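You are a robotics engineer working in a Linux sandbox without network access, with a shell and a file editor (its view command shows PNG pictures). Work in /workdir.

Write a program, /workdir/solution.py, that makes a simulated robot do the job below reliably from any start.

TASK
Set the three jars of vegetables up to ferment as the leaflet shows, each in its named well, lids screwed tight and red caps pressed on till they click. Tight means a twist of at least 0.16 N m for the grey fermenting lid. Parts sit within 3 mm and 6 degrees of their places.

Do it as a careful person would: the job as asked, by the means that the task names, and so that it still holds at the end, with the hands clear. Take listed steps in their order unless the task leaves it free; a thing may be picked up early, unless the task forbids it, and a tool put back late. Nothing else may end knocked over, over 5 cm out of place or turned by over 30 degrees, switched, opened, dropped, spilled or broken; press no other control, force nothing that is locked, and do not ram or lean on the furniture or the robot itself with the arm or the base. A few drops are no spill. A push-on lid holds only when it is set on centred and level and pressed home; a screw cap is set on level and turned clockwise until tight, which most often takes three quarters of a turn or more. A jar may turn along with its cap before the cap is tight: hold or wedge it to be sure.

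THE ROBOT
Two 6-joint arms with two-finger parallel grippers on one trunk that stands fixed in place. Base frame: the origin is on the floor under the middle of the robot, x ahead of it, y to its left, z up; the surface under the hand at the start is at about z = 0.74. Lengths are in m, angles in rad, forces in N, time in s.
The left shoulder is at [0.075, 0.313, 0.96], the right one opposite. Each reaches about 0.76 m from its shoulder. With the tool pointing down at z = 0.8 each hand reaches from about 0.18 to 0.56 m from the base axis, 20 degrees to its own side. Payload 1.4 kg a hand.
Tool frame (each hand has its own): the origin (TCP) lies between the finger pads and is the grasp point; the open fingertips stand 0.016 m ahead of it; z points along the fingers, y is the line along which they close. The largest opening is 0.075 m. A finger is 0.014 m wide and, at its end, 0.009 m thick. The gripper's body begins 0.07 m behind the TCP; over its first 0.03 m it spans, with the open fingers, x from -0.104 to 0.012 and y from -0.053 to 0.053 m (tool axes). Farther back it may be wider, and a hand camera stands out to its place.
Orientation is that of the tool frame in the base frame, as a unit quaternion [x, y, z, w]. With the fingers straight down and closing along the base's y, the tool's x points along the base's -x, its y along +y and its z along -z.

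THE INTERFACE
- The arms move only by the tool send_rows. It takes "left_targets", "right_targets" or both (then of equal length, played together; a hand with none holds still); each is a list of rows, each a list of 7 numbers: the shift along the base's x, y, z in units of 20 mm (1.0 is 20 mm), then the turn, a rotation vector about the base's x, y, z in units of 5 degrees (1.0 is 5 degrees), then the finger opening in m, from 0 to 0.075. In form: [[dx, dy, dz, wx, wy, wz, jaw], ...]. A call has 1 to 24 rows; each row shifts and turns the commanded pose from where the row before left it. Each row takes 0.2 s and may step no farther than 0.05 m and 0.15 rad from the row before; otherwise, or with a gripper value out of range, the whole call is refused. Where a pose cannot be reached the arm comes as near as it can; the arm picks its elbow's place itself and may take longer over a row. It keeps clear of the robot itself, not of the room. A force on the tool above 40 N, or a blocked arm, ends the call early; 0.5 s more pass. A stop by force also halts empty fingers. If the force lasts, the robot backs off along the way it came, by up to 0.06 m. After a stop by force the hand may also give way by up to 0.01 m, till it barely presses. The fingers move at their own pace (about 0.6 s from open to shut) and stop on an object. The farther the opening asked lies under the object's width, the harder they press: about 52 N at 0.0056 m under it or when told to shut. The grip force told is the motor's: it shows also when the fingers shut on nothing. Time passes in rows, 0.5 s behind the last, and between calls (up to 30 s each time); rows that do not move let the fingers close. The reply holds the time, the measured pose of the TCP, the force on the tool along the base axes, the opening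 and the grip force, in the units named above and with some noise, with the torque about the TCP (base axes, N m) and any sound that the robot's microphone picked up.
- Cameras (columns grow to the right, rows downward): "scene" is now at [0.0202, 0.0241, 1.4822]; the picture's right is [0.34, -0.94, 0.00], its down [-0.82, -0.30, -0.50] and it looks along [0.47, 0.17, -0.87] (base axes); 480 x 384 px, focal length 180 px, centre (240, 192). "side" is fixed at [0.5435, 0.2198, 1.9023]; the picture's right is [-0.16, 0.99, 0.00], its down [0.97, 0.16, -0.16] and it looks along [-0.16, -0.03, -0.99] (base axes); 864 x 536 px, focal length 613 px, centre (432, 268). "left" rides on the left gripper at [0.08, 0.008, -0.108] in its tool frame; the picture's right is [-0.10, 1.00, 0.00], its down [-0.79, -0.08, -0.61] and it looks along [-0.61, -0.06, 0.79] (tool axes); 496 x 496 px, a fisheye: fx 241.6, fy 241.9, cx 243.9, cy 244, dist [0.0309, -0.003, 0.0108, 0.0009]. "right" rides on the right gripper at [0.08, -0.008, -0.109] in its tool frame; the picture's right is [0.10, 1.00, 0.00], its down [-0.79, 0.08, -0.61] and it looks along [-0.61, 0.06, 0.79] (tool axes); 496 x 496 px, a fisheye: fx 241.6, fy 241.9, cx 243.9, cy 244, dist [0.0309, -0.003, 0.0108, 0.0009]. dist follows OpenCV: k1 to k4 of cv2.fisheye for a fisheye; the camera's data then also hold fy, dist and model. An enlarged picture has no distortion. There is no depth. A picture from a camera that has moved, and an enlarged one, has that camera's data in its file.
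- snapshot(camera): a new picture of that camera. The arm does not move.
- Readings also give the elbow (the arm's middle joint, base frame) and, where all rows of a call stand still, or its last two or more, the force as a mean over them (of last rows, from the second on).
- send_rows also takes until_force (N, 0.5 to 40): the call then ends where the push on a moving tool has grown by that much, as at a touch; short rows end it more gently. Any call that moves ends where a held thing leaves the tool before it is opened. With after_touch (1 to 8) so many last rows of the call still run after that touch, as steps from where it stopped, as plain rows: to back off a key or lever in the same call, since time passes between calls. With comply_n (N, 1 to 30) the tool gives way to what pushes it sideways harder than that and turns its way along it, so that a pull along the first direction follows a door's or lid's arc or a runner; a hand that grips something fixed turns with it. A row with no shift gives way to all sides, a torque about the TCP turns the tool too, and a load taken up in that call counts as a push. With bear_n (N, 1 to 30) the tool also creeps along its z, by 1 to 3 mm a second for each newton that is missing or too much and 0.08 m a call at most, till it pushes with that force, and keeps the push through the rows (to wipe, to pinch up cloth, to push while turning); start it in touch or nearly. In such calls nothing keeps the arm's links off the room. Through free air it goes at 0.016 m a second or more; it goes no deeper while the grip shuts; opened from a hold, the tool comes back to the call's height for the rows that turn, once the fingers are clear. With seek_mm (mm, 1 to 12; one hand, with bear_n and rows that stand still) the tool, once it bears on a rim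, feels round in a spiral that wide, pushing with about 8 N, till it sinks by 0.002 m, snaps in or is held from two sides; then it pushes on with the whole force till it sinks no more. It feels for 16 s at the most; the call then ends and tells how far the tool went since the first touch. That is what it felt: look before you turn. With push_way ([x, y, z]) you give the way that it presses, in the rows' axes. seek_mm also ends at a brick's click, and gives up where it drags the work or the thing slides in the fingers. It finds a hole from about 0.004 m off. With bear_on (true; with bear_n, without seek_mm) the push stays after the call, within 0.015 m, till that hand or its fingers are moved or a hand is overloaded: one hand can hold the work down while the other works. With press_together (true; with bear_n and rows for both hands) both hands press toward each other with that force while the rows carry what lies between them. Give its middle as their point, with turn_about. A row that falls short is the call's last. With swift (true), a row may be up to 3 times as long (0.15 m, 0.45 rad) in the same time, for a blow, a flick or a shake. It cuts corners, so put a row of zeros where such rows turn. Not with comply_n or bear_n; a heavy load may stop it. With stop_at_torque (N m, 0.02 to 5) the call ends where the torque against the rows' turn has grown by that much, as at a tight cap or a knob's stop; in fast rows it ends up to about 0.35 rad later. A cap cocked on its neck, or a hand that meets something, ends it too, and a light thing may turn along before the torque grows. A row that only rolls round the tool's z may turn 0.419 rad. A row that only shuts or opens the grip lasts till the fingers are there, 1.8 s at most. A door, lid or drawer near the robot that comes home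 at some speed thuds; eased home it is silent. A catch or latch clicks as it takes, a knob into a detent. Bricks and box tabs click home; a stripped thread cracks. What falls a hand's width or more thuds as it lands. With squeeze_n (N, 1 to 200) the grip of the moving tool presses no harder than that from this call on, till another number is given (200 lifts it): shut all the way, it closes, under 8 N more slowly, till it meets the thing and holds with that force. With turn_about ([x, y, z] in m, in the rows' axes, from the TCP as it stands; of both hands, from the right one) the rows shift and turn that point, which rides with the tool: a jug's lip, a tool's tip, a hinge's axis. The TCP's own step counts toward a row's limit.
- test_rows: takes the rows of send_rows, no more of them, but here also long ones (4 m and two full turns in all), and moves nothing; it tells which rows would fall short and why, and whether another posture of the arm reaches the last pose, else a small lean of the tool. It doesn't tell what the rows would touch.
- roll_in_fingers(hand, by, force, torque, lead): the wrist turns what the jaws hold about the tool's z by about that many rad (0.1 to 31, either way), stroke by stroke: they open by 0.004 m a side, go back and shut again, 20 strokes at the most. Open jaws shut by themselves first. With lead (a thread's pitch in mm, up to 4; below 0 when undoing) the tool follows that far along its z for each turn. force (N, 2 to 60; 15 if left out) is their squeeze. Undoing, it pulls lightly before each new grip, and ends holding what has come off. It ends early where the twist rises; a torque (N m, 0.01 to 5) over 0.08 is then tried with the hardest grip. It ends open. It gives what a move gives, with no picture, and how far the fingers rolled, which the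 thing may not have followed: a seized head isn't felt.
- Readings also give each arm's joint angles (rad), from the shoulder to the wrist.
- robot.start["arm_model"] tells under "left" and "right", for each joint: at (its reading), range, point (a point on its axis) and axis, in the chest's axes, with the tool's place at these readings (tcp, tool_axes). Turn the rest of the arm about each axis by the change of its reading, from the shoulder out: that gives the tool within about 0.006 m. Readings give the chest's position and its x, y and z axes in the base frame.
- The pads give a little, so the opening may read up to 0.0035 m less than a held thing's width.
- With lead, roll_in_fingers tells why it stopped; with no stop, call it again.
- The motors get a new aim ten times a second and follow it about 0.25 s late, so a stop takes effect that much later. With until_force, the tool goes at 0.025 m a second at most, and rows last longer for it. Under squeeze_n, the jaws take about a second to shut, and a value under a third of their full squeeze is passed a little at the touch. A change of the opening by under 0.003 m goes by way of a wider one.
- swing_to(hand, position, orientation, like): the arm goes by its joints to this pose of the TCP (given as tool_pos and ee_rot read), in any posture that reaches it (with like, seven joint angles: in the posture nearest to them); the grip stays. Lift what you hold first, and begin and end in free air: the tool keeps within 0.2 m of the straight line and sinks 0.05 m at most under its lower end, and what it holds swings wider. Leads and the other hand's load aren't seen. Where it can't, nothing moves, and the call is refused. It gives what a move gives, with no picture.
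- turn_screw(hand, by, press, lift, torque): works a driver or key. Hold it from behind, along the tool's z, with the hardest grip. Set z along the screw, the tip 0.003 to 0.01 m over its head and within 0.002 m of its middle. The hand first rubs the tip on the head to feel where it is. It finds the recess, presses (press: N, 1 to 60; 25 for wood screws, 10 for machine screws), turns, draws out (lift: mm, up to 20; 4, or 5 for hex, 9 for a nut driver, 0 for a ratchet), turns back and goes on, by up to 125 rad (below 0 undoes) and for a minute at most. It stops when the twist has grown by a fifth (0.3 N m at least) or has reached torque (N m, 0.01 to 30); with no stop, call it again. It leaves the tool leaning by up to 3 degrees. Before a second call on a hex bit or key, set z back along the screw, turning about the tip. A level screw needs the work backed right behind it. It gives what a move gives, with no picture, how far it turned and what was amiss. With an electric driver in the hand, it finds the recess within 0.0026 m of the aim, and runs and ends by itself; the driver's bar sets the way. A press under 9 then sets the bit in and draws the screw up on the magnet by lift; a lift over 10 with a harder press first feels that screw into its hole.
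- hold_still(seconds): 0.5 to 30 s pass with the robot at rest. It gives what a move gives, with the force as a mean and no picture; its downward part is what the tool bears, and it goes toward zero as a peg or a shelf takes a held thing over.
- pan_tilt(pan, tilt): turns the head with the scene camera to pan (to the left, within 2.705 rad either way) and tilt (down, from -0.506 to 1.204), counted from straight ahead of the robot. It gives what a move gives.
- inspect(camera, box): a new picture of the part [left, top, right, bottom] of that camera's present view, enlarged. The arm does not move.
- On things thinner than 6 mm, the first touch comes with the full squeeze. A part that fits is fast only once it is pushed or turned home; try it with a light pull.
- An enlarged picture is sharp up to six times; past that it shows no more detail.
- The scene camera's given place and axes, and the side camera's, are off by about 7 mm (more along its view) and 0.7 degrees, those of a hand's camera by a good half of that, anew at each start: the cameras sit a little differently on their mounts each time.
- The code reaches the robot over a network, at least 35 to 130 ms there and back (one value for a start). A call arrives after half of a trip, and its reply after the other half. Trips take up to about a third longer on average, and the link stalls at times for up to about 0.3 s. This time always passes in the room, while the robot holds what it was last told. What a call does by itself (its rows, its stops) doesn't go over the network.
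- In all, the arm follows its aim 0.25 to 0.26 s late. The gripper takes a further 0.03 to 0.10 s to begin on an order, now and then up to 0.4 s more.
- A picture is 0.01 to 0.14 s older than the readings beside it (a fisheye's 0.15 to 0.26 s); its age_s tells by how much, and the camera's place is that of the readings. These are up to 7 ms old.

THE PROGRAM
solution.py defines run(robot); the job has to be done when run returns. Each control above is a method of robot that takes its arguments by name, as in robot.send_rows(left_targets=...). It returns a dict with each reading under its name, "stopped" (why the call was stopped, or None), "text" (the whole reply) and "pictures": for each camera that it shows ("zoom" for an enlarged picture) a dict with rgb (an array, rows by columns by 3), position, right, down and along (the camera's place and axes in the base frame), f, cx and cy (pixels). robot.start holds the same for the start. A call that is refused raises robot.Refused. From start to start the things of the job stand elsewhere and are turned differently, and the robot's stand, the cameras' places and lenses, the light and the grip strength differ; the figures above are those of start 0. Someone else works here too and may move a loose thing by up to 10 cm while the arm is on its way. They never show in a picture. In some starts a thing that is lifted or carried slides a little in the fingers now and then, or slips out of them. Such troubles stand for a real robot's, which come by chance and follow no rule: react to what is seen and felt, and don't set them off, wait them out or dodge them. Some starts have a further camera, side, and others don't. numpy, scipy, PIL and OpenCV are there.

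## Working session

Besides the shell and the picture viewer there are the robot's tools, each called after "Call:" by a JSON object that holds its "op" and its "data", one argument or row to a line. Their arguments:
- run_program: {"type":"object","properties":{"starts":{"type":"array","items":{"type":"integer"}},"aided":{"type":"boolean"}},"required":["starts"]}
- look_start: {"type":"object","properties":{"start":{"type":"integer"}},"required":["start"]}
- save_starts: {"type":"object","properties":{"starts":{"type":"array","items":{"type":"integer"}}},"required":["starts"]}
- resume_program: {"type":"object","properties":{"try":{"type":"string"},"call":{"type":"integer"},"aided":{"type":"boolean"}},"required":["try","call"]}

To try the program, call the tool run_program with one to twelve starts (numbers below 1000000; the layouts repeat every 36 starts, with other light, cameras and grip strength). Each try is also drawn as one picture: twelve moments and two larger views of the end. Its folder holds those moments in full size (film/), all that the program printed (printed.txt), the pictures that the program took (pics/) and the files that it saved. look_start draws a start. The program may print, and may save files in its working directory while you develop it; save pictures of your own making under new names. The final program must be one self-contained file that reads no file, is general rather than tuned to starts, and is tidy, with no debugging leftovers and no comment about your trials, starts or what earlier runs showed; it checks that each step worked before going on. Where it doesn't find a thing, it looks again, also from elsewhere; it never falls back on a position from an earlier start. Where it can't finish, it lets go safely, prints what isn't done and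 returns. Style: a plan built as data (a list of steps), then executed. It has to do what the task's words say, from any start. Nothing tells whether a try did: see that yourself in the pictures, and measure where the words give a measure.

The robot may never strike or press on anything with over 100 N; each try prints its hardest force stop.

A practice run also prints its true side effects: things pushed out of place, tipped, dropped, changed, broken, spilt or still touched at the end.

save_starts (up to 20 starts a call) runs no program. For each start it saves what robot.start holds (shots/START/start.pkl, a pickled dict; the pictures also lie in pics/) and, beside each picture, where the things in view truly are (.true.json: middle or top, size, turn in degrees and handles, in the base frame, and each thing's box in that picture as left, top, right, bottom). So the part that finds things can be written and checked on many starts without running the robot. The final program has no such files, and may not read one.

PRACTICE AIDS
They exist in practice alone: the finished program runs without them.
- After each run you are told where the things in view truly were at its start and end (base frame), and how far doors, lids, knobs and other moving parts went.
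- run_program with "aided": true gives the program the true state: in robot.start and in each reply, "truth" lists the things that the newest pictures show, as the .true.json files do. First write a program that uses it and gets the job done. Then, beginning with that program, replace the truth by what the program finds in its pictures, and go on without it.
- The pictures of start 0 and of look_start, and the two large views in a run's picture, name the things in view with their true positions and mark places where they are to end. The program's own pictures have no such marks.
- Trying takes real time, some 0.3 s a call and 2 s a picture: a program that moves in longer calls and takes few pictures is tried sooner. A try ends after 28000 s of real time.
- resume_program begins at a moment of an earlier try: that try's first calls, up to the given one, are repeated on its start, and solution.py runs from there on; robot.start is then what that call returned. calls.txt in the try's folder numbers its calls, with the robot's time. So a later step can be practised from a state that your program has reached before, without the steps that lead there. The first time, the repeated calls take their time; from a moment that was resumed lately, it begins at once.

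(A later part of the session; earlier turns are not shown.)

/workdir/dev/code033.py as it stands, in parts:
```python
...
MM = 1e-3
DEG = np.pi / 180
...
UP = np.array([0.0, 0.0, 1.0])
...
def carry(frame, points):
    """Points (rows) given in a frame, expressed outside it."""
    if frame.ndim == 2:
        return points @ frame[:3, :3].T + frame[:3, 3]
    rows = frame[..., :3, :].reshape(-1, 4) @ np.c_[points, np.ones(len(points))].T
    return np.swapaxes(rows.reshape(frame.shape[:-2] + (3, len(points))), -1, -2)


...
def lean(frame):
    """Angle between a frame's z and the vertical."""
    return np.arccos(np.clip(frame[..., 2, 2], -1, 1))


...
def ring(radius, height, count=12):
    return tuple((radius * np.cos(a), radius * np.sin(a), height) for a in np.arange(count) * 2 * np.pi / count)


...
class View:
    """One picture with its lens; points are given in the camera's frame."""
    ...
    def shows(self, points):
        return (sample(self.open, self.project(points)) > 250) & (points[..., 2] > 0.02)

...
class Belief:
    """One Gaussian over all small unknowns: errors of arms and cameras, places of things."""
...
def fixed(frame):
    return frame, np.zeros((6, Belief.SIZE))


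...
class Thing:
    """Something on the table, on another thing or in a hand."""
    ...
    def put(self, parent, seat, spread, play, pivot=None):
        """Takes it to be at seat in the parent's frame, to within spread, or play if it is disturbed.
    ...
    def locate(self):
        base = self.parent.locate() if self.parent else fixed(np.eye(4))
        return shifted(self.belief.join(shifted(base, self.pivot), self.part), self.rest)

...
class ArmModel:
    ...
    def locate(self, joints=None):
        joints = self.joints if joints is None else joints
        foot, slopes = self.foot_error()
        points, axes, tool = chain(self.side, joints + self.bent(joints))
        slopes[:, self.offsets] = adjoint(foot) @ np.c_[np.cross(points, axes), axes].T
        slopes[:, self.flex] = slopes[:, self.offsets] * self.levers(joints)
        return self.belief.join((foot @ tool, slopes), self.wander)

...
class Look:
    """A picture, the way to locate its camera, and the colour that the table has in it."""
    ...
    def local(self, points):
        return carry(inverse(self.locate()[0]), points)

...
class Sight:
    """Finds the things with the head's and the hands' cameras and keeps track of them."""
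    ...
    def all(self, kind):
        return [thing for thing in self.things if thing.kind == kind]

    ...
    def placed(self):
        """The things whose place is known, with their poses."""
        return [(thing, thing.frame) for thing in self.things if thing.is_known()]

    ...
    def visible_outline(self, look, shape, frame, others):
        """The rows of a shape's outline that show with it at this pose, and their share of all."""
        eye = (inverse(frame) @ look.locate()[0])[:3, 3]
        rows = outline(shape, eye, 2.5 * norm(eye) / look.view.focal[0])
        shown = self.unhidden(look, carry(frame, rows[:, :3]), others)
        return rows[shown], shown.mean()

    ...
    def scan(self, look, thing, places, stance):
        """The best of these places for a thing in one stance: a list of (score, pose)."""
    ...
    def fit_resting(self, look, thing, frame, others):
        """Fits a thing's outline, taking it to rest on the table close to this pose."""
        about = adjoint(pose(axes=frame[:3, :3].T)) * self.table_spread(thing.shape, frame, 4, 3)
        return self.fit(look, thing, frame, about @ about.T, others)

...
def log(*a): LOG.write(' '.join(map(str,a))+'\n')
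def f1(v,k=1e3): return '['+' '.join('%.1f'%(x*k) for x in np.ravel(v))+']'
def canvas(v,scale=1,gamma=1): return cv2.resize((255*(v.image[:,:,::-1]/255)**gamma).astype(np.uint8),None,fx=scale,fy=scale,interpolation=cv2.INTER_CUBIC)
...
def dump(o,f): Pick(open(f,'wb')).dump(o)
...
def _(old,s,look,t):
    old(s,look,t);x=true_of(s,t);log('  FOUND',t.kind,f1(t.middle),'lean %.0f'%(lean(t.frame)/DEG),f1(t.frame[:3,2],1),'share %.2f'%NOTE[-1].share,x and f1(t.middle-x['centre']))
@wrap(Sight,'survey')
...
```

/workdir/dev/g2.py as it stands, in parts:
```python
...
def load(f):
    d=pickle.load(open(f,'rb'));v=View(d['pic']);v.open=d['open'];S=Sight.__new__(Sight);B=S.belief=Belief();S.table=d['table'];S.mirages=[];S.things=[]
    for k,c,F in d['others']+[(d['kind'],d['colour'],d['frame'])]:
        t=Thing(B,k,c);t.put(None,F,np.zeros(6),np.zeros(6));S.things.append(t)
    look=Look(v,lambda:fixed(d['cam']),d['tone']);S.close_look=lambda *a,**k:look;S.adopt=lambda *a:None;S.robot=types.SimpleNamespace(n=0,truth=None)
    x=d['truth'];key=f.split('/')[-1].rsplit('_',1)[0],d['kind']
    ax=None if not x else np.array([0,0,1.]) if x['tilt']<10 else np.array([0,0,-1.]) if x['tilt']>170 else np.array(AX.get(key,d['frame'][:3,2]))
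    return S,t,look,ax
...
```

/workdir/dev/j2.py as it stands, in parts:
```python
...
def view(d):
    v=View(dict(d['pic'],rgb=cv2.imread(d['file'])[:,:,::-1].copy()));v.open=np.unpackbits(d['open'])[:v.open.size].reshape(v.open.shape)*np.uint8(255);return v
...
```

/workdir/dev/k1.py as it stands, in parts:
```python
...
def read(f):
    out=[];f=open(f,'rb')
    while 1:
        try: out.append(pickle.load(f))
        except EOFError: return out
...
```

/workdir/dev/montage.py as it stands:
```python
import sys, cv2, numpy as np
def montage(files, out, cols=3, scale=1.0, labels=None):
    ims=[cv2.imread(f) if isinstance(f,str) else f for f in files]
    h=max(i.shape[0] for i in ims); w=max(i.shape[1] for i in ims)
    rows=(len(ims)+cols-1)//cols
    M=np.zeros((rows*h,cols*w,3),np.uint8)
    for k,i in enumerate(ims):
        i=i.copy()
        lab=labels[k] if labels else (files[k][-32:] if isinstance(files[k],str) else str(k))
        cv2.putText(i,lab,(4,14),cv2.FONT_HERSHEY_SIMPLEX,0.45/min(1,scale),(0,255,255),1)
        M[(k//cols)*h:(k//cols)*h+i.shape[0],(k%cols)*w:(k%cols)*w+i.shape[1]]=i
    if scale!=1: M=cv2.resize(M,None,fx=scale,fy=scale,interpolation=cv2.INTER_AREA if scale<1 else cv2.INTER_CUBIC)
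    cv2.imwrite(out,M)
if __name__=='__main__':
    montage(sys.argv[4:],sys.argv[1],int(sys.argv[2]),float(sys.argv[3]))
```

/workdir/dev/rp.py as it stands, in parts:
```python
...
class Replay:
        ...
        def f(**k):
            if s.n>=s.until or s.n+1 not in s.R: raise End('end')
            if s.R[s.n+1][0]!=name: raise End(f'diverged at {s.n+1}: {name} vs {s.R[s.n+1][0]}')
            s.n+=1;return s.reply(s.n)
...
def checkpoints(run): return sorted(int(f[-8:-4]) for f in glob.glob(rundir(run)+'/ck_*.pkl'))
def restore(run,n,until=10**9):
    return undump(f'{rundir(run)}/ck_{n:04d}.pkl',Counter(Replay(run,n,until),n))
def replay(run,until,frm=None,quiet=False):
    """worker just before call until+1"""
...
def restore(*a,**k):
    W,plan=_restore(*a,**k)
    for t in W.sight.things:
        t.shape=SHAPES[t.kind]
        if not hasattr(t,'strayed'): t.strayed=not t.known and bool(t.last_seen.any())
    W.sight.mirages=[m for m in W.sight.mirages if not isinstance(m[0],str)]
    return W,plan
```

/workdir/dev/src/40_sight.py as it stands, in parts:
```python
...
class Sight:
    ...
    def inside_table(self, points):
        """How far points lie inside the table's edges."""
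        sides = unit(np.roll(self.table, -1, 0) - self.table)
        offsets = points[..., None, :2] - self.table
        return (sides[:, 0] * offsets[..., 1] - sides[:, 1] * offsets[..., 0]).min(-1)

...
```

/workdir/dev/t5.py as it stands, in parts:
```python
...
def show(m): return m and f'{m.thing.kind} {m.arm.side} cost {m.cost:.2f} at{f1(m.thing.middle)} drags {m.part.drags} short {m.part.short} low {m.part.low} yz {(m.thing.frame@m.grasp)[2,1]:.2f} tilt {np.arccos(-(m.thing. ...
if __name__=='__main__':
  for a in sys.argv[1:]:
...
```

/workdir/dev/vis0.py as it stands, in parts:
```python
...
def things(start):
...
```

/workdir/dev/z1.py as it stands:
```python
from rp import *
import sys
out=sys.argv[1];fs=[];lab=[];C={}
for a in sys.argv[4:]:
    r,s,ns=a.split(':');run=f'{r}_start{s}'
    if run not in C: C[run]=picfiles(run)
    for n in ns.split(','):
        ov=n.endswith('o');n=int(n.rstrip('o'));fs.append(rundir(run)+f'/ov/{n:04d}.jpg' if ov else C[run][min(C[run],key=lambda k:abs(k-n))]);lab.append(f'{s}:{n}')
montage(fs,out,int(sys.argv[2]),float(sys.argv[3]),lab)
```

View /workdir/dev/m.png

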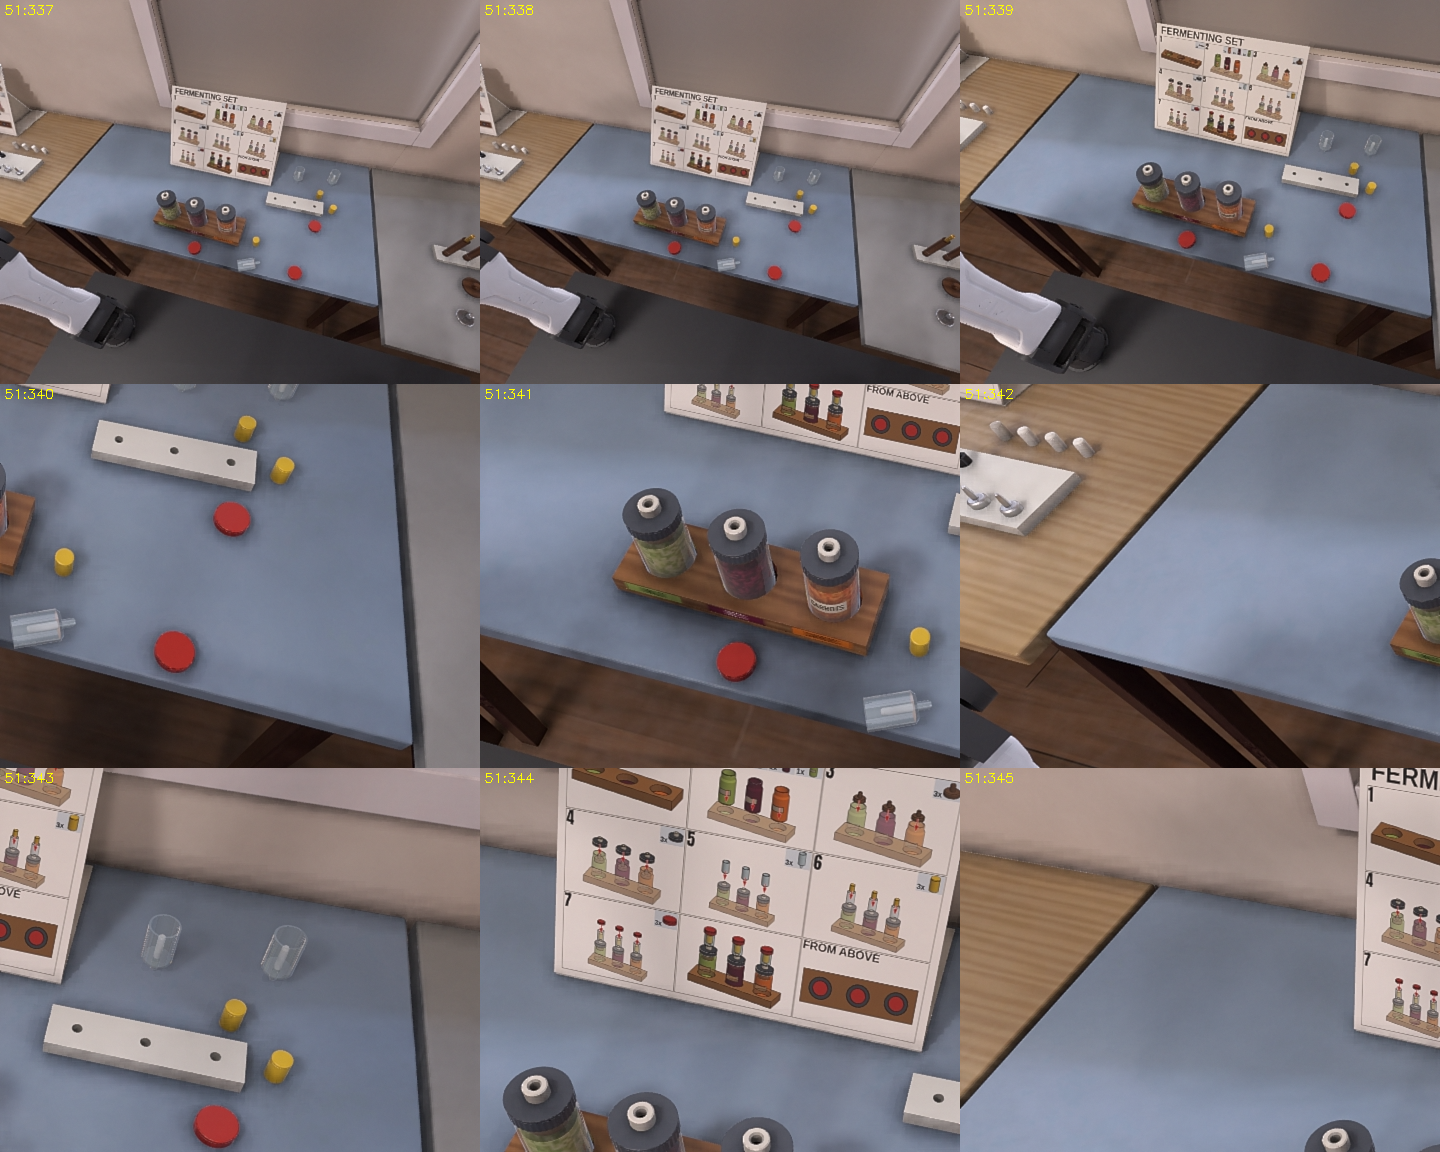

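```bash
cd /workdir/dev; cat src/20_view.py; sed -n 280,294p src/40_sight.py; cat > u1.py <<'E'
from rp import *
W,plan=restore('033_start51',334)
S=W.sight;print(S.table,S.inside_table(np.array([[.318,.06,.74],[.325,.061,.74]])))
E
python u1.py
```

```text
# ---------------------------------------------------------------------------- pictures

def sample(image, pixels):
    """An image's values at pixels (..., 2), which may lie between and outside its own."""
    flat = pixels.reshape(-1, 2).astype(np.float32)
    padded = np.pad(flat, ((0, -len(flat) % 1024 + 1024 * (len(flat) == 0)), (0, 0))).reshape(-1, 1024, 2)
    values = cv2.remap(image, padded, None, cv2.INTER_LINEAR, borderMode=cv2.BORDER_REPLICATE)
    return values.reshape((-1,) + image.shape[2:])[:len(flat)].reshape(pixels.shape[:-1] + image.shape[2:])


class View:
    """One picture with its lens; points are given in the camera's frame."""

    def __init__(self, picture):
        self.focal = np.array([picture["f"], picture.get("fy", picture["f"])], float)
        self.centre = np.array([picture["cx"], picture["cy"]], float) - 0.5
        self.fisheye = picture["dist"] if picture.get("model") == "fisheye" else None
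        axes = np.array([picture["right"], picture["down"], picture["along"]], float).T
        self.told = pose(picture["position"], turn(rotvec_of(axes)))
        self.image = cv2.GaussianBlur(np.asarray(picture["rgb"], np.float32), (0, 0), 0.7)
        self.size = np.array(self.image.shape[1::-1])
        self.open = np.zeros(self.image.shape[:2], np.uint8)
        self.open[4:-4, 4:-4] = 255
        if self.fisheye is not None:
            self.open &= cv2.circle(0 * self.open, tuple(int(c) for c in self.centre), int(1.08 * self.focal[0]), 255, -1)
        light = np.log(self.image + 6)
        self.tone = np.dstack([light[..., 0] - light[..., 1], light[..., 2] - light[..., 1], light[..., 1]])
        across, down = (cv2.Sobel(self.image, -1, *way) / 8 for way in ((1, 0), (0, 1)))
        xx, xy, yy = (across * across).sum(2), (across * down).sum(2), (down * down).sum(2)
        self.grain = max(float(np.percentile(np.sqrt(xx + yy), 25)), 0.5)
        self.lines = np.dstack([xx - yy, 2 * xy]) / (xx + yy + (3 * self.grain) ** 2)[..., None]
        self.blurred = {}

    def project(self, points):
        x, y, z = points[..., 0], points[..., 1], points[..., 2]
        if self.fisheye is None:
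            scale = 1 / np.maximum(z, 1e-3)
        else:
            radius = np.sqrt(x * x + y * y) + 1e-12
            angle = np.arctan2(radius, z)
            scale = angle * np.polyval([*self.fisheye[::-1], 1], angle * angle) / radius
        return np.stack([x * scale * self.focal[0] + self.centre[0], y * scale * self.focal[1] + self.centre[1]], -1)

    def rays(self, pixels):
        """Lines of sight of a picture without distortion."""
        flat = (pixels - self.centre) / self.focal
        return np.concatenate([flat, np.ones(flat.shape[:-1] + (1,))], -1)

    def shows(self, points):
        return (sample(self.open, self.project(points)) > 250) & (points[..., 2] > 0.02)

    def silhouette(self, corners):
        """Mask of what the hull of these corners takes up in the picture."""
        pairs = np.array(list(itertools.combinations(corners, 2)))
        points = np.linspace(pairs[:, 0], pairs[:, 1], 9).reshape(-1, 3)
        pixels = self.project(points[points[:, 2] > 0.01]).clip(-3000, 3000).round().astype(np.int32)
        mask = np.zeros_like(self.open)
        return cv2.fillConvexPoly(mask, cv2.convexHull(pixels), 1) > 0 if len(pixels) else mask > 0

    def only(self, mask):
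        """A copy that has no lines outside the mask."""
        rest = copy.copy(self)
        rest.lines, rest.blurred = self.lines * cv2.erode(mask.astype(np.uint8), np.ones((5, 5)))[..., None], {}
        return rest

    def trace(self, frames, rows):
        """Where outline rows fall for these poses in the camera's frame: points, pixels, normals."""
        points = carry(frames, rows[:, :3])
        pixels = self.project(points)
        x, y = np.moveaxis(self.project(carry(frames, rows[:, :3] + 1e-4 * rows[:, 3:])) - pixels, -1, 0)
        length = np.sqrt(x * x + y * y) + 1e-12
        return points, pixels, np.stack([-y / length, x / length], -1)

    def flow(self, frame, points):
        """How the pixels of a frame's points move with a twist of that frame: (n, 2, 6)."""
        seen = carry(frame, points)
        pixels = self.project(seen)
        shift = np.stack([self.project(seen + 1e-6 * axis) - pixels for axis in frame[:3, :3].T], -1) / 1e-6
        return np.concatenate([shift, np.cross(points[:, None], shift)], -1)

    def support(self, pixels, normals, blur):
        """How well lines of the picture run along these points, from -1 to 1."""
        blur = round(float(blur), 1)
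        if blur not in self.blurred:
            self.blurred[blur] = cv2.GaussianBlur(self.lines, (0, 0), blur)
        lines = sample(self.blurred[blur], pixels)
        x, y = normals[..., 0], normals[..., 1]
        return lines[..., 0] * (x * x - y * y) + lines[..., 1] * 2 * x * y

    def edges(self, pixels, normals, reach):
        """Offset along each normal to the likeliest edge near by, and the trust in it."""
        steps = span(1.5 * reach + 1.5, 0.5)
        aside = normals[:, None, None, ::-1] * [-1, 1] * np.array([-1, 0, 1])[:, None]
        probes = pixels[:, None, None] + steps[:, None, None] * normals[:, None, None] + aside
        strip = sample(self.image, probes)
        slope = norm((strip[:, 2:] - strip[:, :-2]).mean(2), axis=2)
        before, here, after, steps = slope[:, :-2], slope[:, 1:-1], slope[:, 2:], steps[2:-2]
        square = (here ** 2 - 0.7 * ((strip[:, 2:-2, 2] - strip[:, 2:-2, 0]) ** 2).sum(2)).clip(0)
        merit = square ** 0.25 * np.exp(-0.5 * (steps / reach) ** 2) * (here >= before) * (here > after)
        best = np.arange(len(pixels)), merit.argmax(1)
        between = (before - after)[best] / ((before - 2 * here + after)[best] - 1e-9)
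        strength = square[best] * (merit[best] > 0)
        return steps[best[1]] + 0.25 * between.clip(-1, 1), strength / (strength + (3 * self.grain) ** 2)


def fit_outline(view, frame, draw, twist, prior, reaches):
    """Twist of a frame that lays its outline on the picture's edges.

    draw(frame) gives the outline's rows. Returns the twist, what the picture alone tells of
    it (an information matrix and vector), the share of the outline that fits, and its points.
    """
    firmness = np.linalg.inv(prior + 1e-12 * np.eye(6))
    for reach in reaches:
        moved = frame @ nudge(twist)
        rows = draw(moved)
        if len(rows) < 10:
            return twist, np.zeros((6, 6)), np.zeros(6), 0.0, rows[:, :3]
        _, pixels, normals = view.trace(moved, rows)
        offsets, trust = view.edges(pixels, normals, reach)
        slopes = np.einsum("ni,nij->nj", normals, view.flow(moved, rows[:, :3]))
        offsets = offsets + slopes @ twist
        for _ in range(4):
            misses = offsets - slopes @ twist
            weights = trust / (1 + (misses / (0.5 * reach + 0.3)) ** 2) ** 2 / (0.5 * reach + 0.3) ** 2
            information, pull = slopes.T @ (weights[:, None] * slopes), slopes.T @ (weights * offsets)
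            twist = np.linalg.solve(information + firmness, pull)
    return twist, information, pull, float((trust * (abs(misses) < 1.1)).mean()), rows[:, :3]


def search_outline(view, frame, rows, prior):
    """The twist, among those that the prior allows, whose outline the picture supports best."""
    rows = rows[::max(len(rows) // 120, 1)]
    flow = view.flow(frame, rows[:, :3]).reshape(-1, 6)
    root = np.linalg.cholesky(prior + 1e-12 * np.eye(6))
    _, pixels_per_sigma, ways = np.linalg.svd(flow @ root / np.sqrt(len(rows)), full_matrices=False)
    _, pixels, normals = view.trace(frame, rows)
    best, halves = np.zeros(4), 3.5 * pixels_per_sigma[:4]
    ways = root @ ways[:4].T / pixels_per_sigma[:4]
    while halves.max() > 2.5:
        step = 1.5
        while np.prod(2 * np.ceil(halves / step) * (halves > step) + 1) > 5000:
            step *= 1.2
        tries = best + grid(*[span(half * (half > step), step) for half in halves])
        if halves.max() > 20:
            _, moved, turned = view.trace(frame @ nudge(tries @ ways.T), rows)
        else:
            _, pixels, turned = view.trace(frame @ nudge(ways @ best), rows)
            moved = pixels + ((tries - best) @ ways.T @ flow.T).reshape(len(tries), -1, 2)
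        score = view.support(moved, turned, 0.6 * step).mean(1)
        best = tries[(score * np.exp(-0.015 * ((tries / pixels_per_sigma[:4]) ** 2).sum(1))).argmax()]
        halves = np.minimum(halves, 1.5 * step)
    return ways @ best


        facing, usual = np.arctan2(eyes[:, 1], eyes[:, 0]), np.median(eyes, 0)
        turned = frames @ spin((facing - np.arctan2(usual[1], usual[0])) * (not shape.prism))
        rows = outline(shape, usual, 2 * MM)
        points, pixels, normals = look.view.trace(inverse(camera) @ turned, rows[::max(len(rows) // 60, 1)])
        shown = look.view.shows(points)
        blur = max((2.4 if shape.prism else 1.6) * MM * look.view.focal[0] / norm(usual), 1.0)
        score = (look.view.support(pixels, normals, blur) * shown).sum(1) / np.maximum(shown.sum(1), 0.8 * shown.shape[1])
        score *= np.minimum(0.3 + 1.4 * colour, 1) * max(blur / 1.6, 1.0)
        found = []
        while score.max() > 0.15 and len(found) < 6:
            found.append((score.max(), frames[score.argmax()]))
            score[norm(places - places[score.argmax()], axis=1) < (0.05 if shape.prism else 0.012)] = 0
        return found

    def discover(self, looks, rests, wanted, trials):
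[[ 0.305 -0.315]
 [ 0.855 -0.315]
 [ 0.855  0.855]
 [ 0.305  0.855]] [0.013 0.02 ]
```

```bash
cd /workdir/dev; python z1.py m.png 3 1 033:51:349,350,351,352,353,354; sed -n '/^349/,/^354/p' /workdir/runs/033_start51/calls.txt | cut -c1-200
```

```text
349 608.2 s snapshot
350 609.5 s inspect
351 610.8 s inspect
352 611.9 s inspect
353 613.5 s inspect
354 620.3 s send_rows
```

View /workdir/dev/m.png

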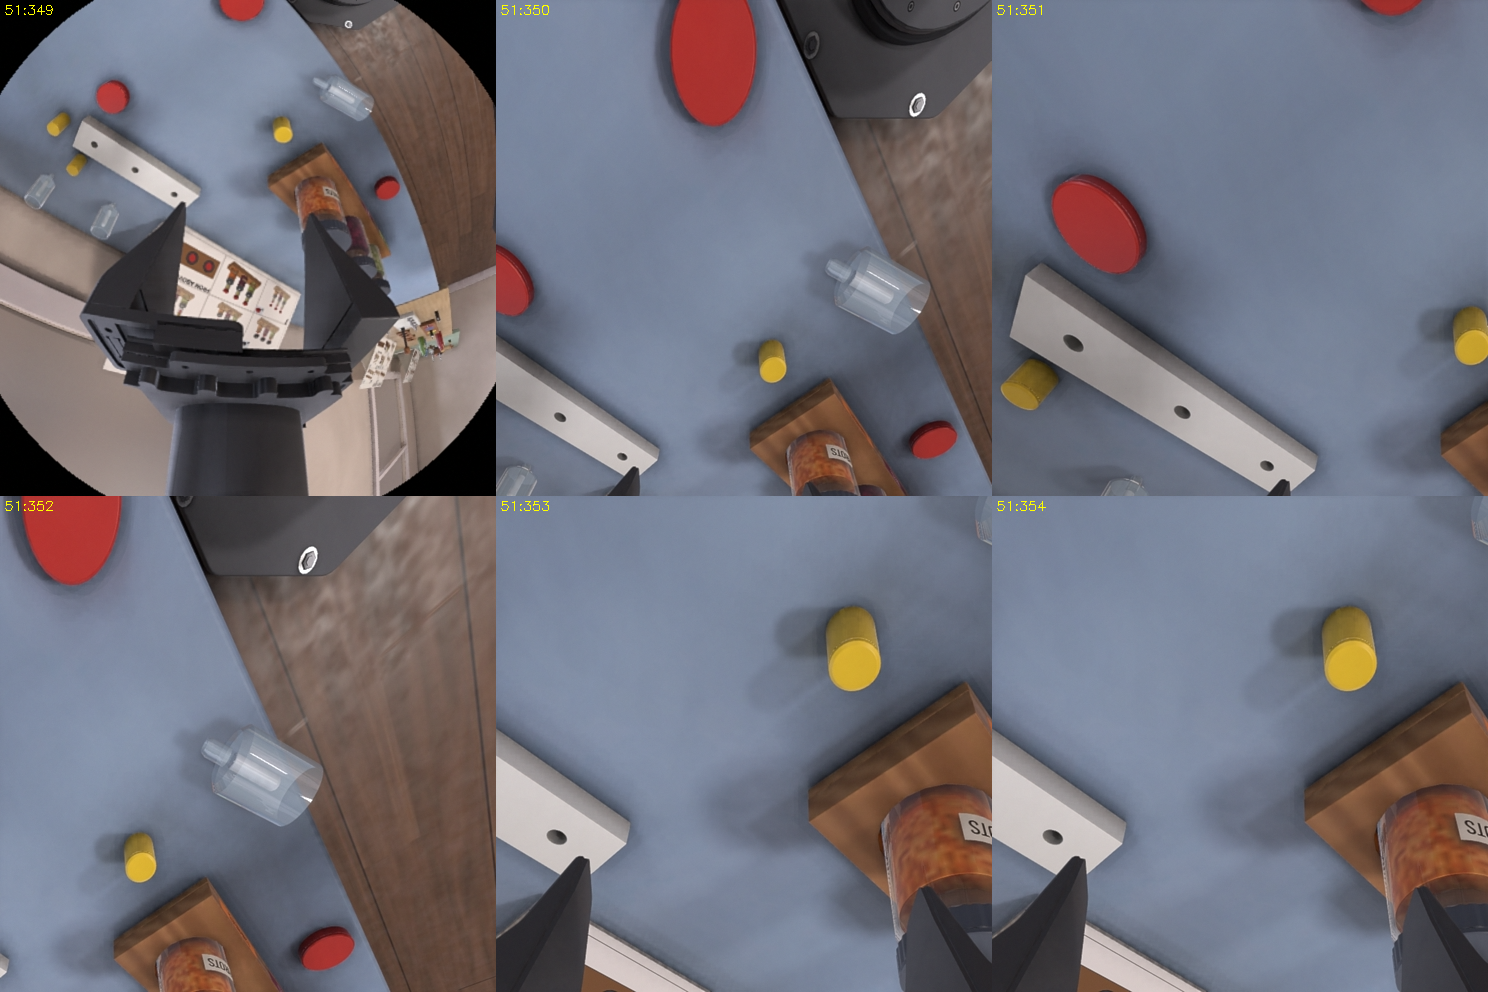

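```bash
cd /workdir/dev; cat > u1.py <<'E'
from rp import *
import rp
cnt=[0]
old=Sight.discover
def disc(s,looks,rests,wanted,trials):
    n=s.robot.n
    if wanted[0].kind=='airlock':
        finds=[(sc,fr) for rest in rests for tr in trials for sc,fr in s.scan(rest,wanted[0],*tr)]
        finds.sort(key=lambda f:-f[0])
        print('call',n,'places',[len(t[0]) for t in trials][:3],len(trials))
        for sc,fr in finds[:4]:
            fit=s.fit_resting(looks[0],wanted[0],fr,s.placed());print('   %.2f'%sc,f1(carry(fr,.034*UP)),f1(fr[:3,2],1),'share %.2f'%fit.share,'showing %.2f'%s.visible_outline(looks[0],wanted[0].shape,fr,s.placed())[1])
        if n in(350,352):
            im=canvas(rests[0].view,1);L=norm(rests[0].view.lines,axis=2);cv2.imwrite(f'/tmp/r{n}.png',np.hstack([im,np.dstack([L*255]*3).astype(np.uint8)]))
    return old(s,looks,rests,wanted,trials)
Sight.discover=disc
W=replay('033_start51',353,quiet=True)
montage(['/tmp/r350.png','/tmp/r352.png'],'m.png',1,1,['350','352'])
E
python u1.py
```

```text
call 345 places [16776] 1
   0.23 [462.5 80.5 774.0] [0.0 0.0 1.0] share 0.21 showing 1.00
   0.23 [735.5 24.5 774.0] [0.0 0.0 1.0] share 0.00 showing 0.00
   0.21 [382.0 105.0 774.0] [0.0 0.0 1.0] share 0.28 showing 0.83
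   0.20 [382.0 45.5 774.0] [0.0 0.0 1.0] share 0.35 showing 0.98
call 350 places [3020, 1549, 1549] 26
   0.22 [343.5 171.5 757.0] [-1.0 0.0 0.0] share 0.21 showing 1.00
   0.21 [357.5 80.5 757.0] [-1.0 -0.3 0.0] share 0.23 showing 1.00
   0.21 [497.5 84.0 757.0] [-0.9 0.5 0.0] share 0.25 showing 0.98
   0.21 [322.5 -59.5 757.0] [1.0 0.0 0.0] share 0.25 showing 0.81
call 351 places [2550, 1613, 1613] 26
   0.23 [480.0 87.5 757.0] [0.7 -0.7 0.0] share 0.34 showing 0.94
   0.23 [497.5 87.5 757.0] [-0.9 0.5 0.0] share 0.23 showing 0.93
   0.22 [410.0 56.0 774.0] [0.0 0.0 -1.0] share 0.10 showing 0.65
   0.21 [490.5 73.5 757.0] [-0.7 0.7 0.0] share 0.23 showing 1.00
call 352 places [2110, 1258, 1258] 26
   0.32 [343.5 276.5 757.0] [-1.0 0.0 0.0] share 0.26 showing 0.59
   0.28 [326.0 276.5 757.0] [1.0 0.0 0.0] share 0.28 showing 0.74
   0.28 [322.5 63.0 757.0] [-0.5 0.9 0.0] share 0.63 showing 1.00
   0.27 [343.5 255.5 757.0] [-1.0 0.0 0.0] share 0.24 showing 0.82
call 353 places [2206, 1386, 1386] 26
   0.27 [494.0 185.5 757.0] [-0.5 0.9 0.0] share 0.25 showing 0.65
   0.26 [501.0 189.0 757.0] [-0.0 -1.0 0.0] share 0.19 showing 1.00
   0.23 [364.5 84.0 757.0] [0.9 -0.5 0.0] share 0.25 showing 0.60
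   0.23 [494.0 73.5 757.0] [-0.7 0.7 0.0] share 0.27 showing 1.00
```

View /workdir/dev/m.png

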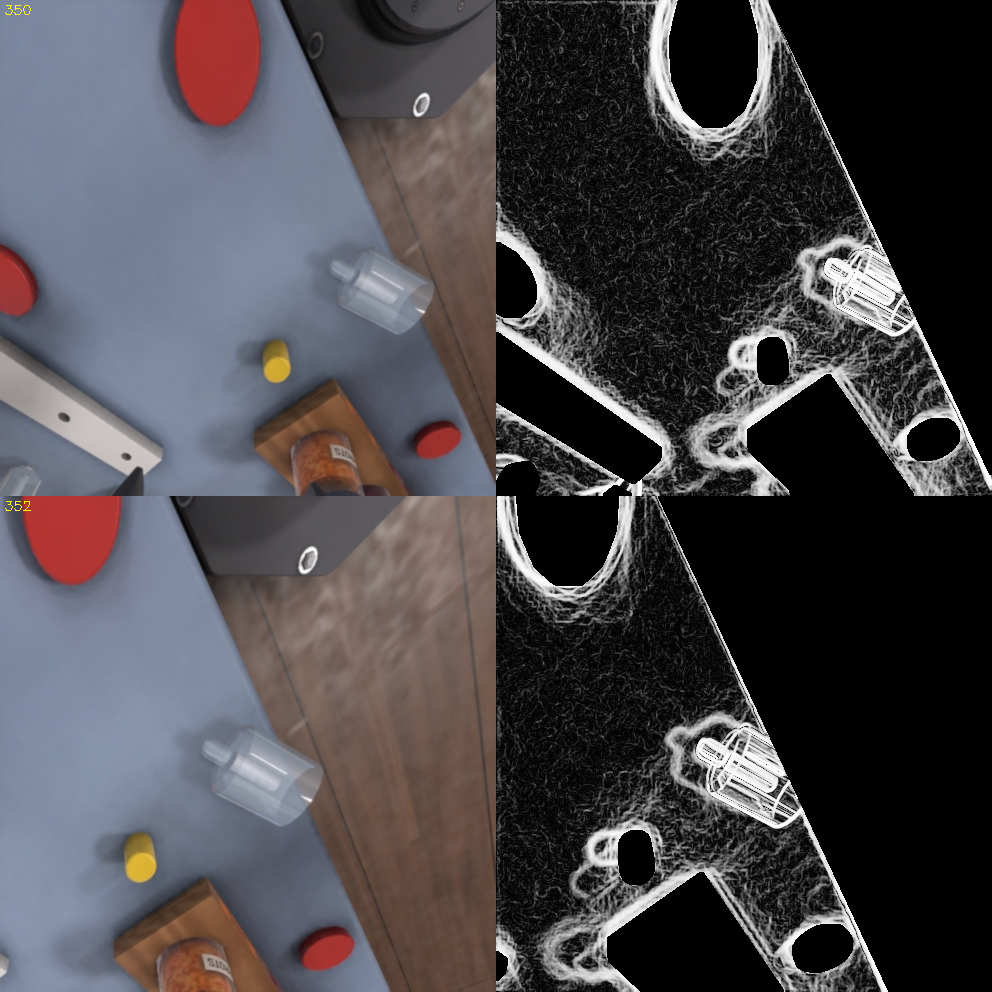

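```bash
cd /workdir/runs; grep -c "FOUND airlock.*lean \(8\|9\|1[0-9]\)[0-9]" */log.txt 2>/dev/null | grep -v ":0" | tr '\n' ' '; echo; grep "FOUND airlock.*lean \(8\|9\|1[0-9]\)[0-9]" 02[5-9]*/log.txt 03*/log.txt | cut -c1-150; df -h /workdir | tail -1; nproc; free -g | head -2
```

```text
021_start15/log.txt:1 021_start4/log.txt:2 021_start5/log.txt:1 021_start9/log.txt:2 024_start10/log.txt:2 024_start13/log.txt:1 024_start5/log.txt:2 025_start10/log.txt:1 025_start11/log.txt:1 025_start13/log.txt:1 025_start14/log.txt:1 025_start17/log.txt:6 025_start5/log.txt:1 026_start5/log.txt:1 028_start1/log.txt:1 028_start12/log.txt:1 028_start16/log.txt:1 028_start2/log.txt:1 028_start5/log.txt:8 028_start8/log.txt:1 029_start5/log.txt:1 030_start149/log.txt:1 031_start22/log.txt:2 032_start22/log.txt:3 032_start25/log.txt:7 033_start22/log.txt:2 033_start45/log.txt:1 033_start58/log.txt:2 033_start9/log.txt:1 
025_start10/log.txt:  FOUND airlock [269.1 -359.3 757.1] lean 90 [-0.0 1.0 -0.0] share 0.68 [-4.9 1.7 0.1]
025_start11/log.txt:  FOUND airlock [667.0 -157.1 757.0] lean 90 [0.9 -0.5 -0.0] share 0.60 [-1.0 2.9 -0.0]
025_start13/log.txt:  FOUND airlock [435.2 -265.9 757.1] lean 90 [-1.0 0.1 0.0] share 0.64 [-9.8 -8.9 0.1]
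025_start14/log.txt:  FOUND airlock [653.1 -238.3 757.3] lean 90 [-0.6 -0.8 -0.0] share 0.71 [0.1 -0.3 0.3]
025_start17/log.txt:  FOUND airlock [400.1 38.3 757.2] lean 90 [1.0 0.1 0.0] share 0.75 [7.1 7.3 0.2]
025_start17/log.txt:  FOUND airlock [403.5 87.2 757.0] lean 90 [0.1 -1.0 -0.0] share 0.62 None
025_start17/log.txt:  FOUND airlock [399.2 36.9 757.2] lean 90 [1.0 0.1 0.0] share 0.73 [6.2 5.9 0.2]
025_start17/log.txt:  FOUND airlock [400.0 87.2 756.5] lean 91 [0.1 -1.0 -0.0] share 0.68 None
025_start17/log.txt:  FOUND airlock [398.9 37.4 757.2] lean 90 [1.0 0.1 0.0] share 0.72 [5.9 6.4 0.2]
025_start17/log.txt:  FOUND airlock [402.4 87.5 756.9] lean 90 [0.1 -1.0 -0.0] share 0.68 None
025_start5/log.txt:  FOUND airlock [390.1 -82.8 756.9] lean 90 [-1.0 0.2 -0.0] share 0.68 [-4.9 -1.8 -0.1]
026_start5/log.txt:  FOUND airlock [390.8 -83.2 756.9] lean 90 [-1.0 0.2 -0.0] share 0.68 [-4.2 -2.2 -0.1]
028_start1/log.txt:  FOUND airlock [325.4 18.2 757.2] lean 90 [-0.7 -0.7 0.0] share 0.74 [-9.6 -8.8 0.2]
028_start12/log.txt:  FOUND airlock [468.2 -41.7 757.1] lean 90 [-0.7 -0.7 -0.0] share 0.72 [-0.8 -5.7 0.1]
028_start16/log.txt:  FOUND airlock [347.9 -198.8 756.9] lean 90 [0.7 -0.7 -0.0] share 0.67 [-5.1 0.2 -0.1]
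028_start2/log.txt:  FOUND airlock [287.5 -5.6 757.4] lean 90 [-0.8 -0.6 0.0] share 0.67 [-5.5 -7.6 0.4]
028_start5/log.txt:  FOUND airlock [390.6 -83.1 757.0] lean 90 [-1.0 0.2 0.0] share 0.71 [-4.4 -2.1 -0.0]
028_start5/log.txt:  FOUND airlock [372.2 -79.9 756.2] lean 89 [1.0 -0.2 0.0] share 0.75 [-22.8 1.1 -0.8]
028_start5/log.txt:  FOUND airlock [265.0 -70.9 757.3] lean 90 [0.0 -1.0 0.0] share 0.69 [-5.0 -0.9 0.3]
028_start5/log.txt:  FOUND airlock [265.6 -89.4 757.1] lean 90 [-0.0 1.0 0.0] share 0.71 [-4.4 -19.4 0.1]
028_start5/log.txt:  FOUND airlock [265.4 -71.0 757.1] lean 90 [0.0 -1.0 -0.0] share 0.71 [-4.6 -1.0 0.1]
028_start5/log.txt:  FOUND airlock [265.9 -89.1 756.9] lean 90 [-0.0 1.0 0.0] share 0.72 [-4.1 -19.1 -0.1]
028_start5/log.txt:  FOUND airlock [265.6 -70.8 757.1] lean 90 [0.0 -1.0 -0.0] share 0.75 [-4.4 -0.8 0.1]
028_start5/log.txt:  FOUND airlock [266.0 -89.2 756.8] lean 90 [-0.0 1.0 0.0] share 0.71 [-4.0 -19.2 -0.2]
028_start8/log.txt:  FOUND airlock [263.4 -76.8 757.0] lean 90 [0.7 -0.7 -0.0] share 0.62 [-2.6 -5.8 -0.0]
029_start5/log.txt:  FOUND airlock [391.1 -83.2 757.0] lean 90 [-1.0 0.2 -0.0] share 0.73 [-3.9 -2.2 -0.0]
030_start149/log.txt:  FOUND airlock [388.3 -86.8 757.0] lean 90 [-1.0 0.2 -0.0] share 0.70 [-6.7 -5.8 -0.0]
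031_start22/log.txt:  FOUND airlock [662.4 -137.0 757.4] lean 90 [1.0 0.1 0.0] share 0.74 None
031_start22/log.txt:  FOUND airlock [768.4 -156.8 757.1] lean 90 [0.8 -0.6 -0.0] share 0.65 None
032_start22/log.txt:  FOUND airlock [660.3 -139.1 757.4] lean 90 [1.0 0.1 0.0] share 0.72 [1.3 -5.1 0.4]
032_start22/log.txt:  FOUND airlock [766.2 -159.1 757.2] lean 90 [0.8 -0.5 0.0] share 0.64 [1.2 -5.1 0.2]
032_start22/log.txt:  FOUND airlock [739.5 -179.2 757.3] lean 90 [0.7 -0.7 0.0] share 0.60 [-3.5 -5.2 0.3]
032_start25/log.txt:  FOUND airlock [719.0 -27.6 757.1] lean 90 [1.0 -0.1 0.0] share 0.75 [-0.0 -3.6 0.1]
032_start25/log.txt:  FOUND airlock [717.0 -31.5 757.1] lean 90 [1.0 -0.1 0.0] share 0.71 [-0.0 -5.5 0.1]
032_start25/log.txt:  FOUND airlock [722.8 -20.4 757.0] lean 90 [1.0 -0.1 0.0] share 0.75 [-0.2 -5.4 0.0]
032_start25/log.txt:  FOUND airlock [728.4 -9.4 757.1] lean 90 [1.0 -0.2 0.0] share 0.76 [-0.6 -5.4 0.1]
032_start25/log.txt:  FOUND airlock [735.4 -19.7 757.1] lean 90 [0.9 -0.5 0.0] share 0.76 [1.4 -5.7 0.1]
032_start25/log.txt:  FOUND airlock [739.6 -25.6 757.1] lean 90 [0.7 -0.7 0.0] share 0.74 [1.6 -6.6 0.1]
032_start25/log.txt:  FOUND airlock [733.2 -20.1 756.8] lean 90 [0.8 -0.6 -0.0] share 0.62 [-3.8 -10.1 -0.2]
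033_start22/log.txt:  FOUND airlock [660.8 -139.3 757.5] lean 90 [1.0 0.1 0.0] share 0.71 [1.8 -5.3 0.5]
033_start22/log.txt:  FOUND airlock [766.9 -159.3 757.2] lean 90 [0.8 -0.5 0.0] share 0.61 [1.9 -5.3 0.2]
033_start45/log.txt:  FOUND airlock [846.1 -110.5 756.8] lean 90 [-1.0 -0.0 -0.0] share 0.75 [-9.9 -5.5 -0.2]
033_start58/log.txt:  FOUND airlock [659.5 -126.7 757.2] lean 90 [1.0 0.1 0.0] share 0.64 [0.5 7.3 0.2]
033_start58/log.txt:  FOUND airlock [765.3 -146.0 757.3] lean 90 [0.8 -0.5 0.0] share 0.70 [0.3 8.0 0.3]
033_start9/log.txt:  FOUND airlock [837.9 -174.0 757.1] lean 90 [-0.7 0.7 0.0] share 0.66 [1.9 -6.0 0.1]
/dev/vda        252G  7.9G   74G  10% /
2
               total        used        free      shared  buff/cache   available
Mem:               3           0           3           0           0           3
```

```bash
cd /workdir/dev; mkdir -p combs; cat > u2.py <<'E'
"""dump comb pictures (airlock missing) of a run: CODE=codeNNN.py python u2.py NNN"""
from rp import *
import sys,re
num=sys.argv[1]
oldV=View.__init__
def vi(s,p): oldV(s,p);s.pic=p
View.__init__=vi
old=Sight.search
OUT=[]
def search(s,looks,kinds,near=None,fallen=False):
    miss=sum(not t.known for t in s.all('airlock'))
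    rec=None
    if miss and fallen and 'airlock' in kinds and near is not None:
        l=looks[0];rec=dict(n=s.robot.n,pic=l.view.pic,open=l.view.open,cam=l.locate()[0],tone=l.table_tone,table=s.table,near=near,miss=miss,placed=[(t.kind,t.colour,F) for t,F in s.placed()])
    old(s,looks,kinds,near,fallen)
    if rec: rec['found']=miss-sum(not t.known for t in s.all('airlock'));rec['after']=[t.frame for t in s.all('airlock') if t.known];OUT.append(rec)
Sight.search=search
for d in sorted(glob.glob(f'/workdir/runs/{num}_start*')):
    run=d.split('/')[-1];txt=open(d+'/log.txt').read();cks=checkpoints(run);OUT=[];k=0
    for blk in re.split(r'\nSTEP ','\n'+txt)[1:]:
        if re.search(r"SURVEY missing \[.*airlock.*\n  drv",blk) and k<2:
            n=int(re.search(r'call (\d+)',blk).group(1));nx=min([c for c in cks if c>n],default=n+200);k+=1
            try: replay(run,nx,n,quiet=True)
            except Exception as e: print('err',run,n,repr(e))
    if OUT: pickle.dump(OUT,open(f'combs/{run}.pkl','wb'));print(run,len(OUT),[r['n'] for r in OUT if r['found']],flush=True)
E
(for n in 028 030 032; do CODE=code$n.py python u2.py $n; done > o1.txt 2>&1 &) ; for n in 029 031 033; do CODE=code$n.py python u2.py $n; done > o2.txt 2>&1; cat o1.txt o2.txt
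```

```text
028_start1 1 [258]
028_start12 1 [155]
028_start16 1 [301]
028_start2 1 [125]
028_start5 4 [17, 218]
028_start8 1 [268]
030_start149 1 [17]
032_start22 27 [61, 145]
airlock for the carrot: the right arm did not get where it should
diverged at 464: send_rows vs snapshot
airlock for the carrot: the right arm did not get where it should
diverged at 523: send_rows vs snapshot
029_start5 1 [17]
031_start22 25 [60]
033_start22 25 [61]
033_start45 3 [101]
airlock for the carrot: no airlock is to be seen
033_start51 80 []
033_start58 23 [56, 58]
033_start9 2 [89]
```

```bash
cd /workdir/dev; cat > u3.py <<'E'
"""evaluate fallen-airlock search on dumped comb pictures"""
from rp import *
import sys
EXTRA={'033_start51':[(322,62)],'032_start22':[(660,-139),(766,-159)],'031_start22':[(662,-137),(768,-157)],'033_start22':[(661,-139),(767,-159)],'033_start58':[(660,-127),(765,-146)]}
def build(r):
    S=object.__new__(Sight);S.belief=Belief();S.table=r['table'];S.mirages=[];S.things=[];S.robot=types.SimpleNamespace(truth=None,n=r['n'])
    for k,c,F in r['placed']:
        t=Thing(S.belief,k,c);t.put(None,F,np.zeros(6),np.zeros(6));S.things.append(t)
    new=[Thing(S.belief,'airlock') for _ in range(r['miss'])];S.things+=new
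    v=View(r['pic']);v.open=r['open'];return S,Look(v,lambda:fixed(r['cam']),r['tone']),new
def cases():
    for f in sorted(glob.glob('combs/*.pkl')):
        run=f[6:-4];R=pickle.load(open(f,'rb'))
        for r in R:
            known=[F for k,c,F in r['placed'] if k=='airlock']
            T=[np.array([*p,757])*MM for p in EXTRA.get(run,[])] or [carry(F,.034*UP) for q in R if abs(q['n']-r['n'])<30 for F in q['after'] if lean(F)>1][:1]
            if run.endswith('start22') and r['n']>100: T=[np.array([739.5,-179,757])*MM]
            T=[t for t in T if all(norm(t-carry(F,.034*UP))>.03 for F in known)]
            yield run,r,T
if __name__=='__main__':
    rp_log=open(os.devnull,'w');import rp;rp.LOG=rp_log
    hit=tot=false=0;t0=time.time();n=0
    for run,r,T in cases():
        S,look,new=build(r);n+=1
        vis=[t for t in T if look.view.shows(look.local(t+.025*np.array(ring(1,0,4)))).all() and norm((t-r['near'])[:2])<.19]
        S.search([look],['airlock'],r['near'],fallen=True)
        got=[t for t in new if t.known];ok=[t for t in vis if any(norm(g.middle-t)<.025 for g in got)];bad=[g for g in got if all(norm(g.middle-t)>.025 for t in T)]
        hit+=len(ok);tot+=len(vis);false+=len(bad)
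        if len(ok)<len(vis) or bad: print(run,r['n'],'vis',len(vis),'ok',len(ok),'dist',[int(1e3*norm(look.local(t))) for t in vis],'bad',[(f1(g.middle),int(lean(g.frame)/DEG)) for g in bad],flush=True)
    print('hit',hit,'of',tot,'false',false,'pictures',n,'%.1f s each'%((time.time()-t0)/n))
E
python u3.py
```

```text
028_start5 218 vis 0 ok 0 dist [] bad [('[265.0 -70.9 757.3]', 89)]
031_start22 53 vis 1 ok 0 dist [405] bad []
032_start22 54 vis 1 ok 0 dist [406] bad []
032_start22 144 vis 1 ok 0 dist [325] bad []
033_start22 54 vis 1 ok 0 dist [405] bad []
033_start45 100 vis 1 ok 0 dist [397] bad []
033_start51 350 vis 1 ok 0 dist [292] bad []
033_start51 352 vis 1 ok 0 dist [292] bad []
033_start51 532 vis 1 ok 0 dist [265] bad []
033_start51 534 vis 1 ok 0 dist [265] bad []
033_start51 540 vis 1 ok 0 dist [347] bad []
033_start58 57 vis 1 ok 0 dist [343] bad []
033_start9 88 vis 1 ok 0 dist [375] bad []
hit 17 of 29 false 1 pictures 196 0.8 s each
```

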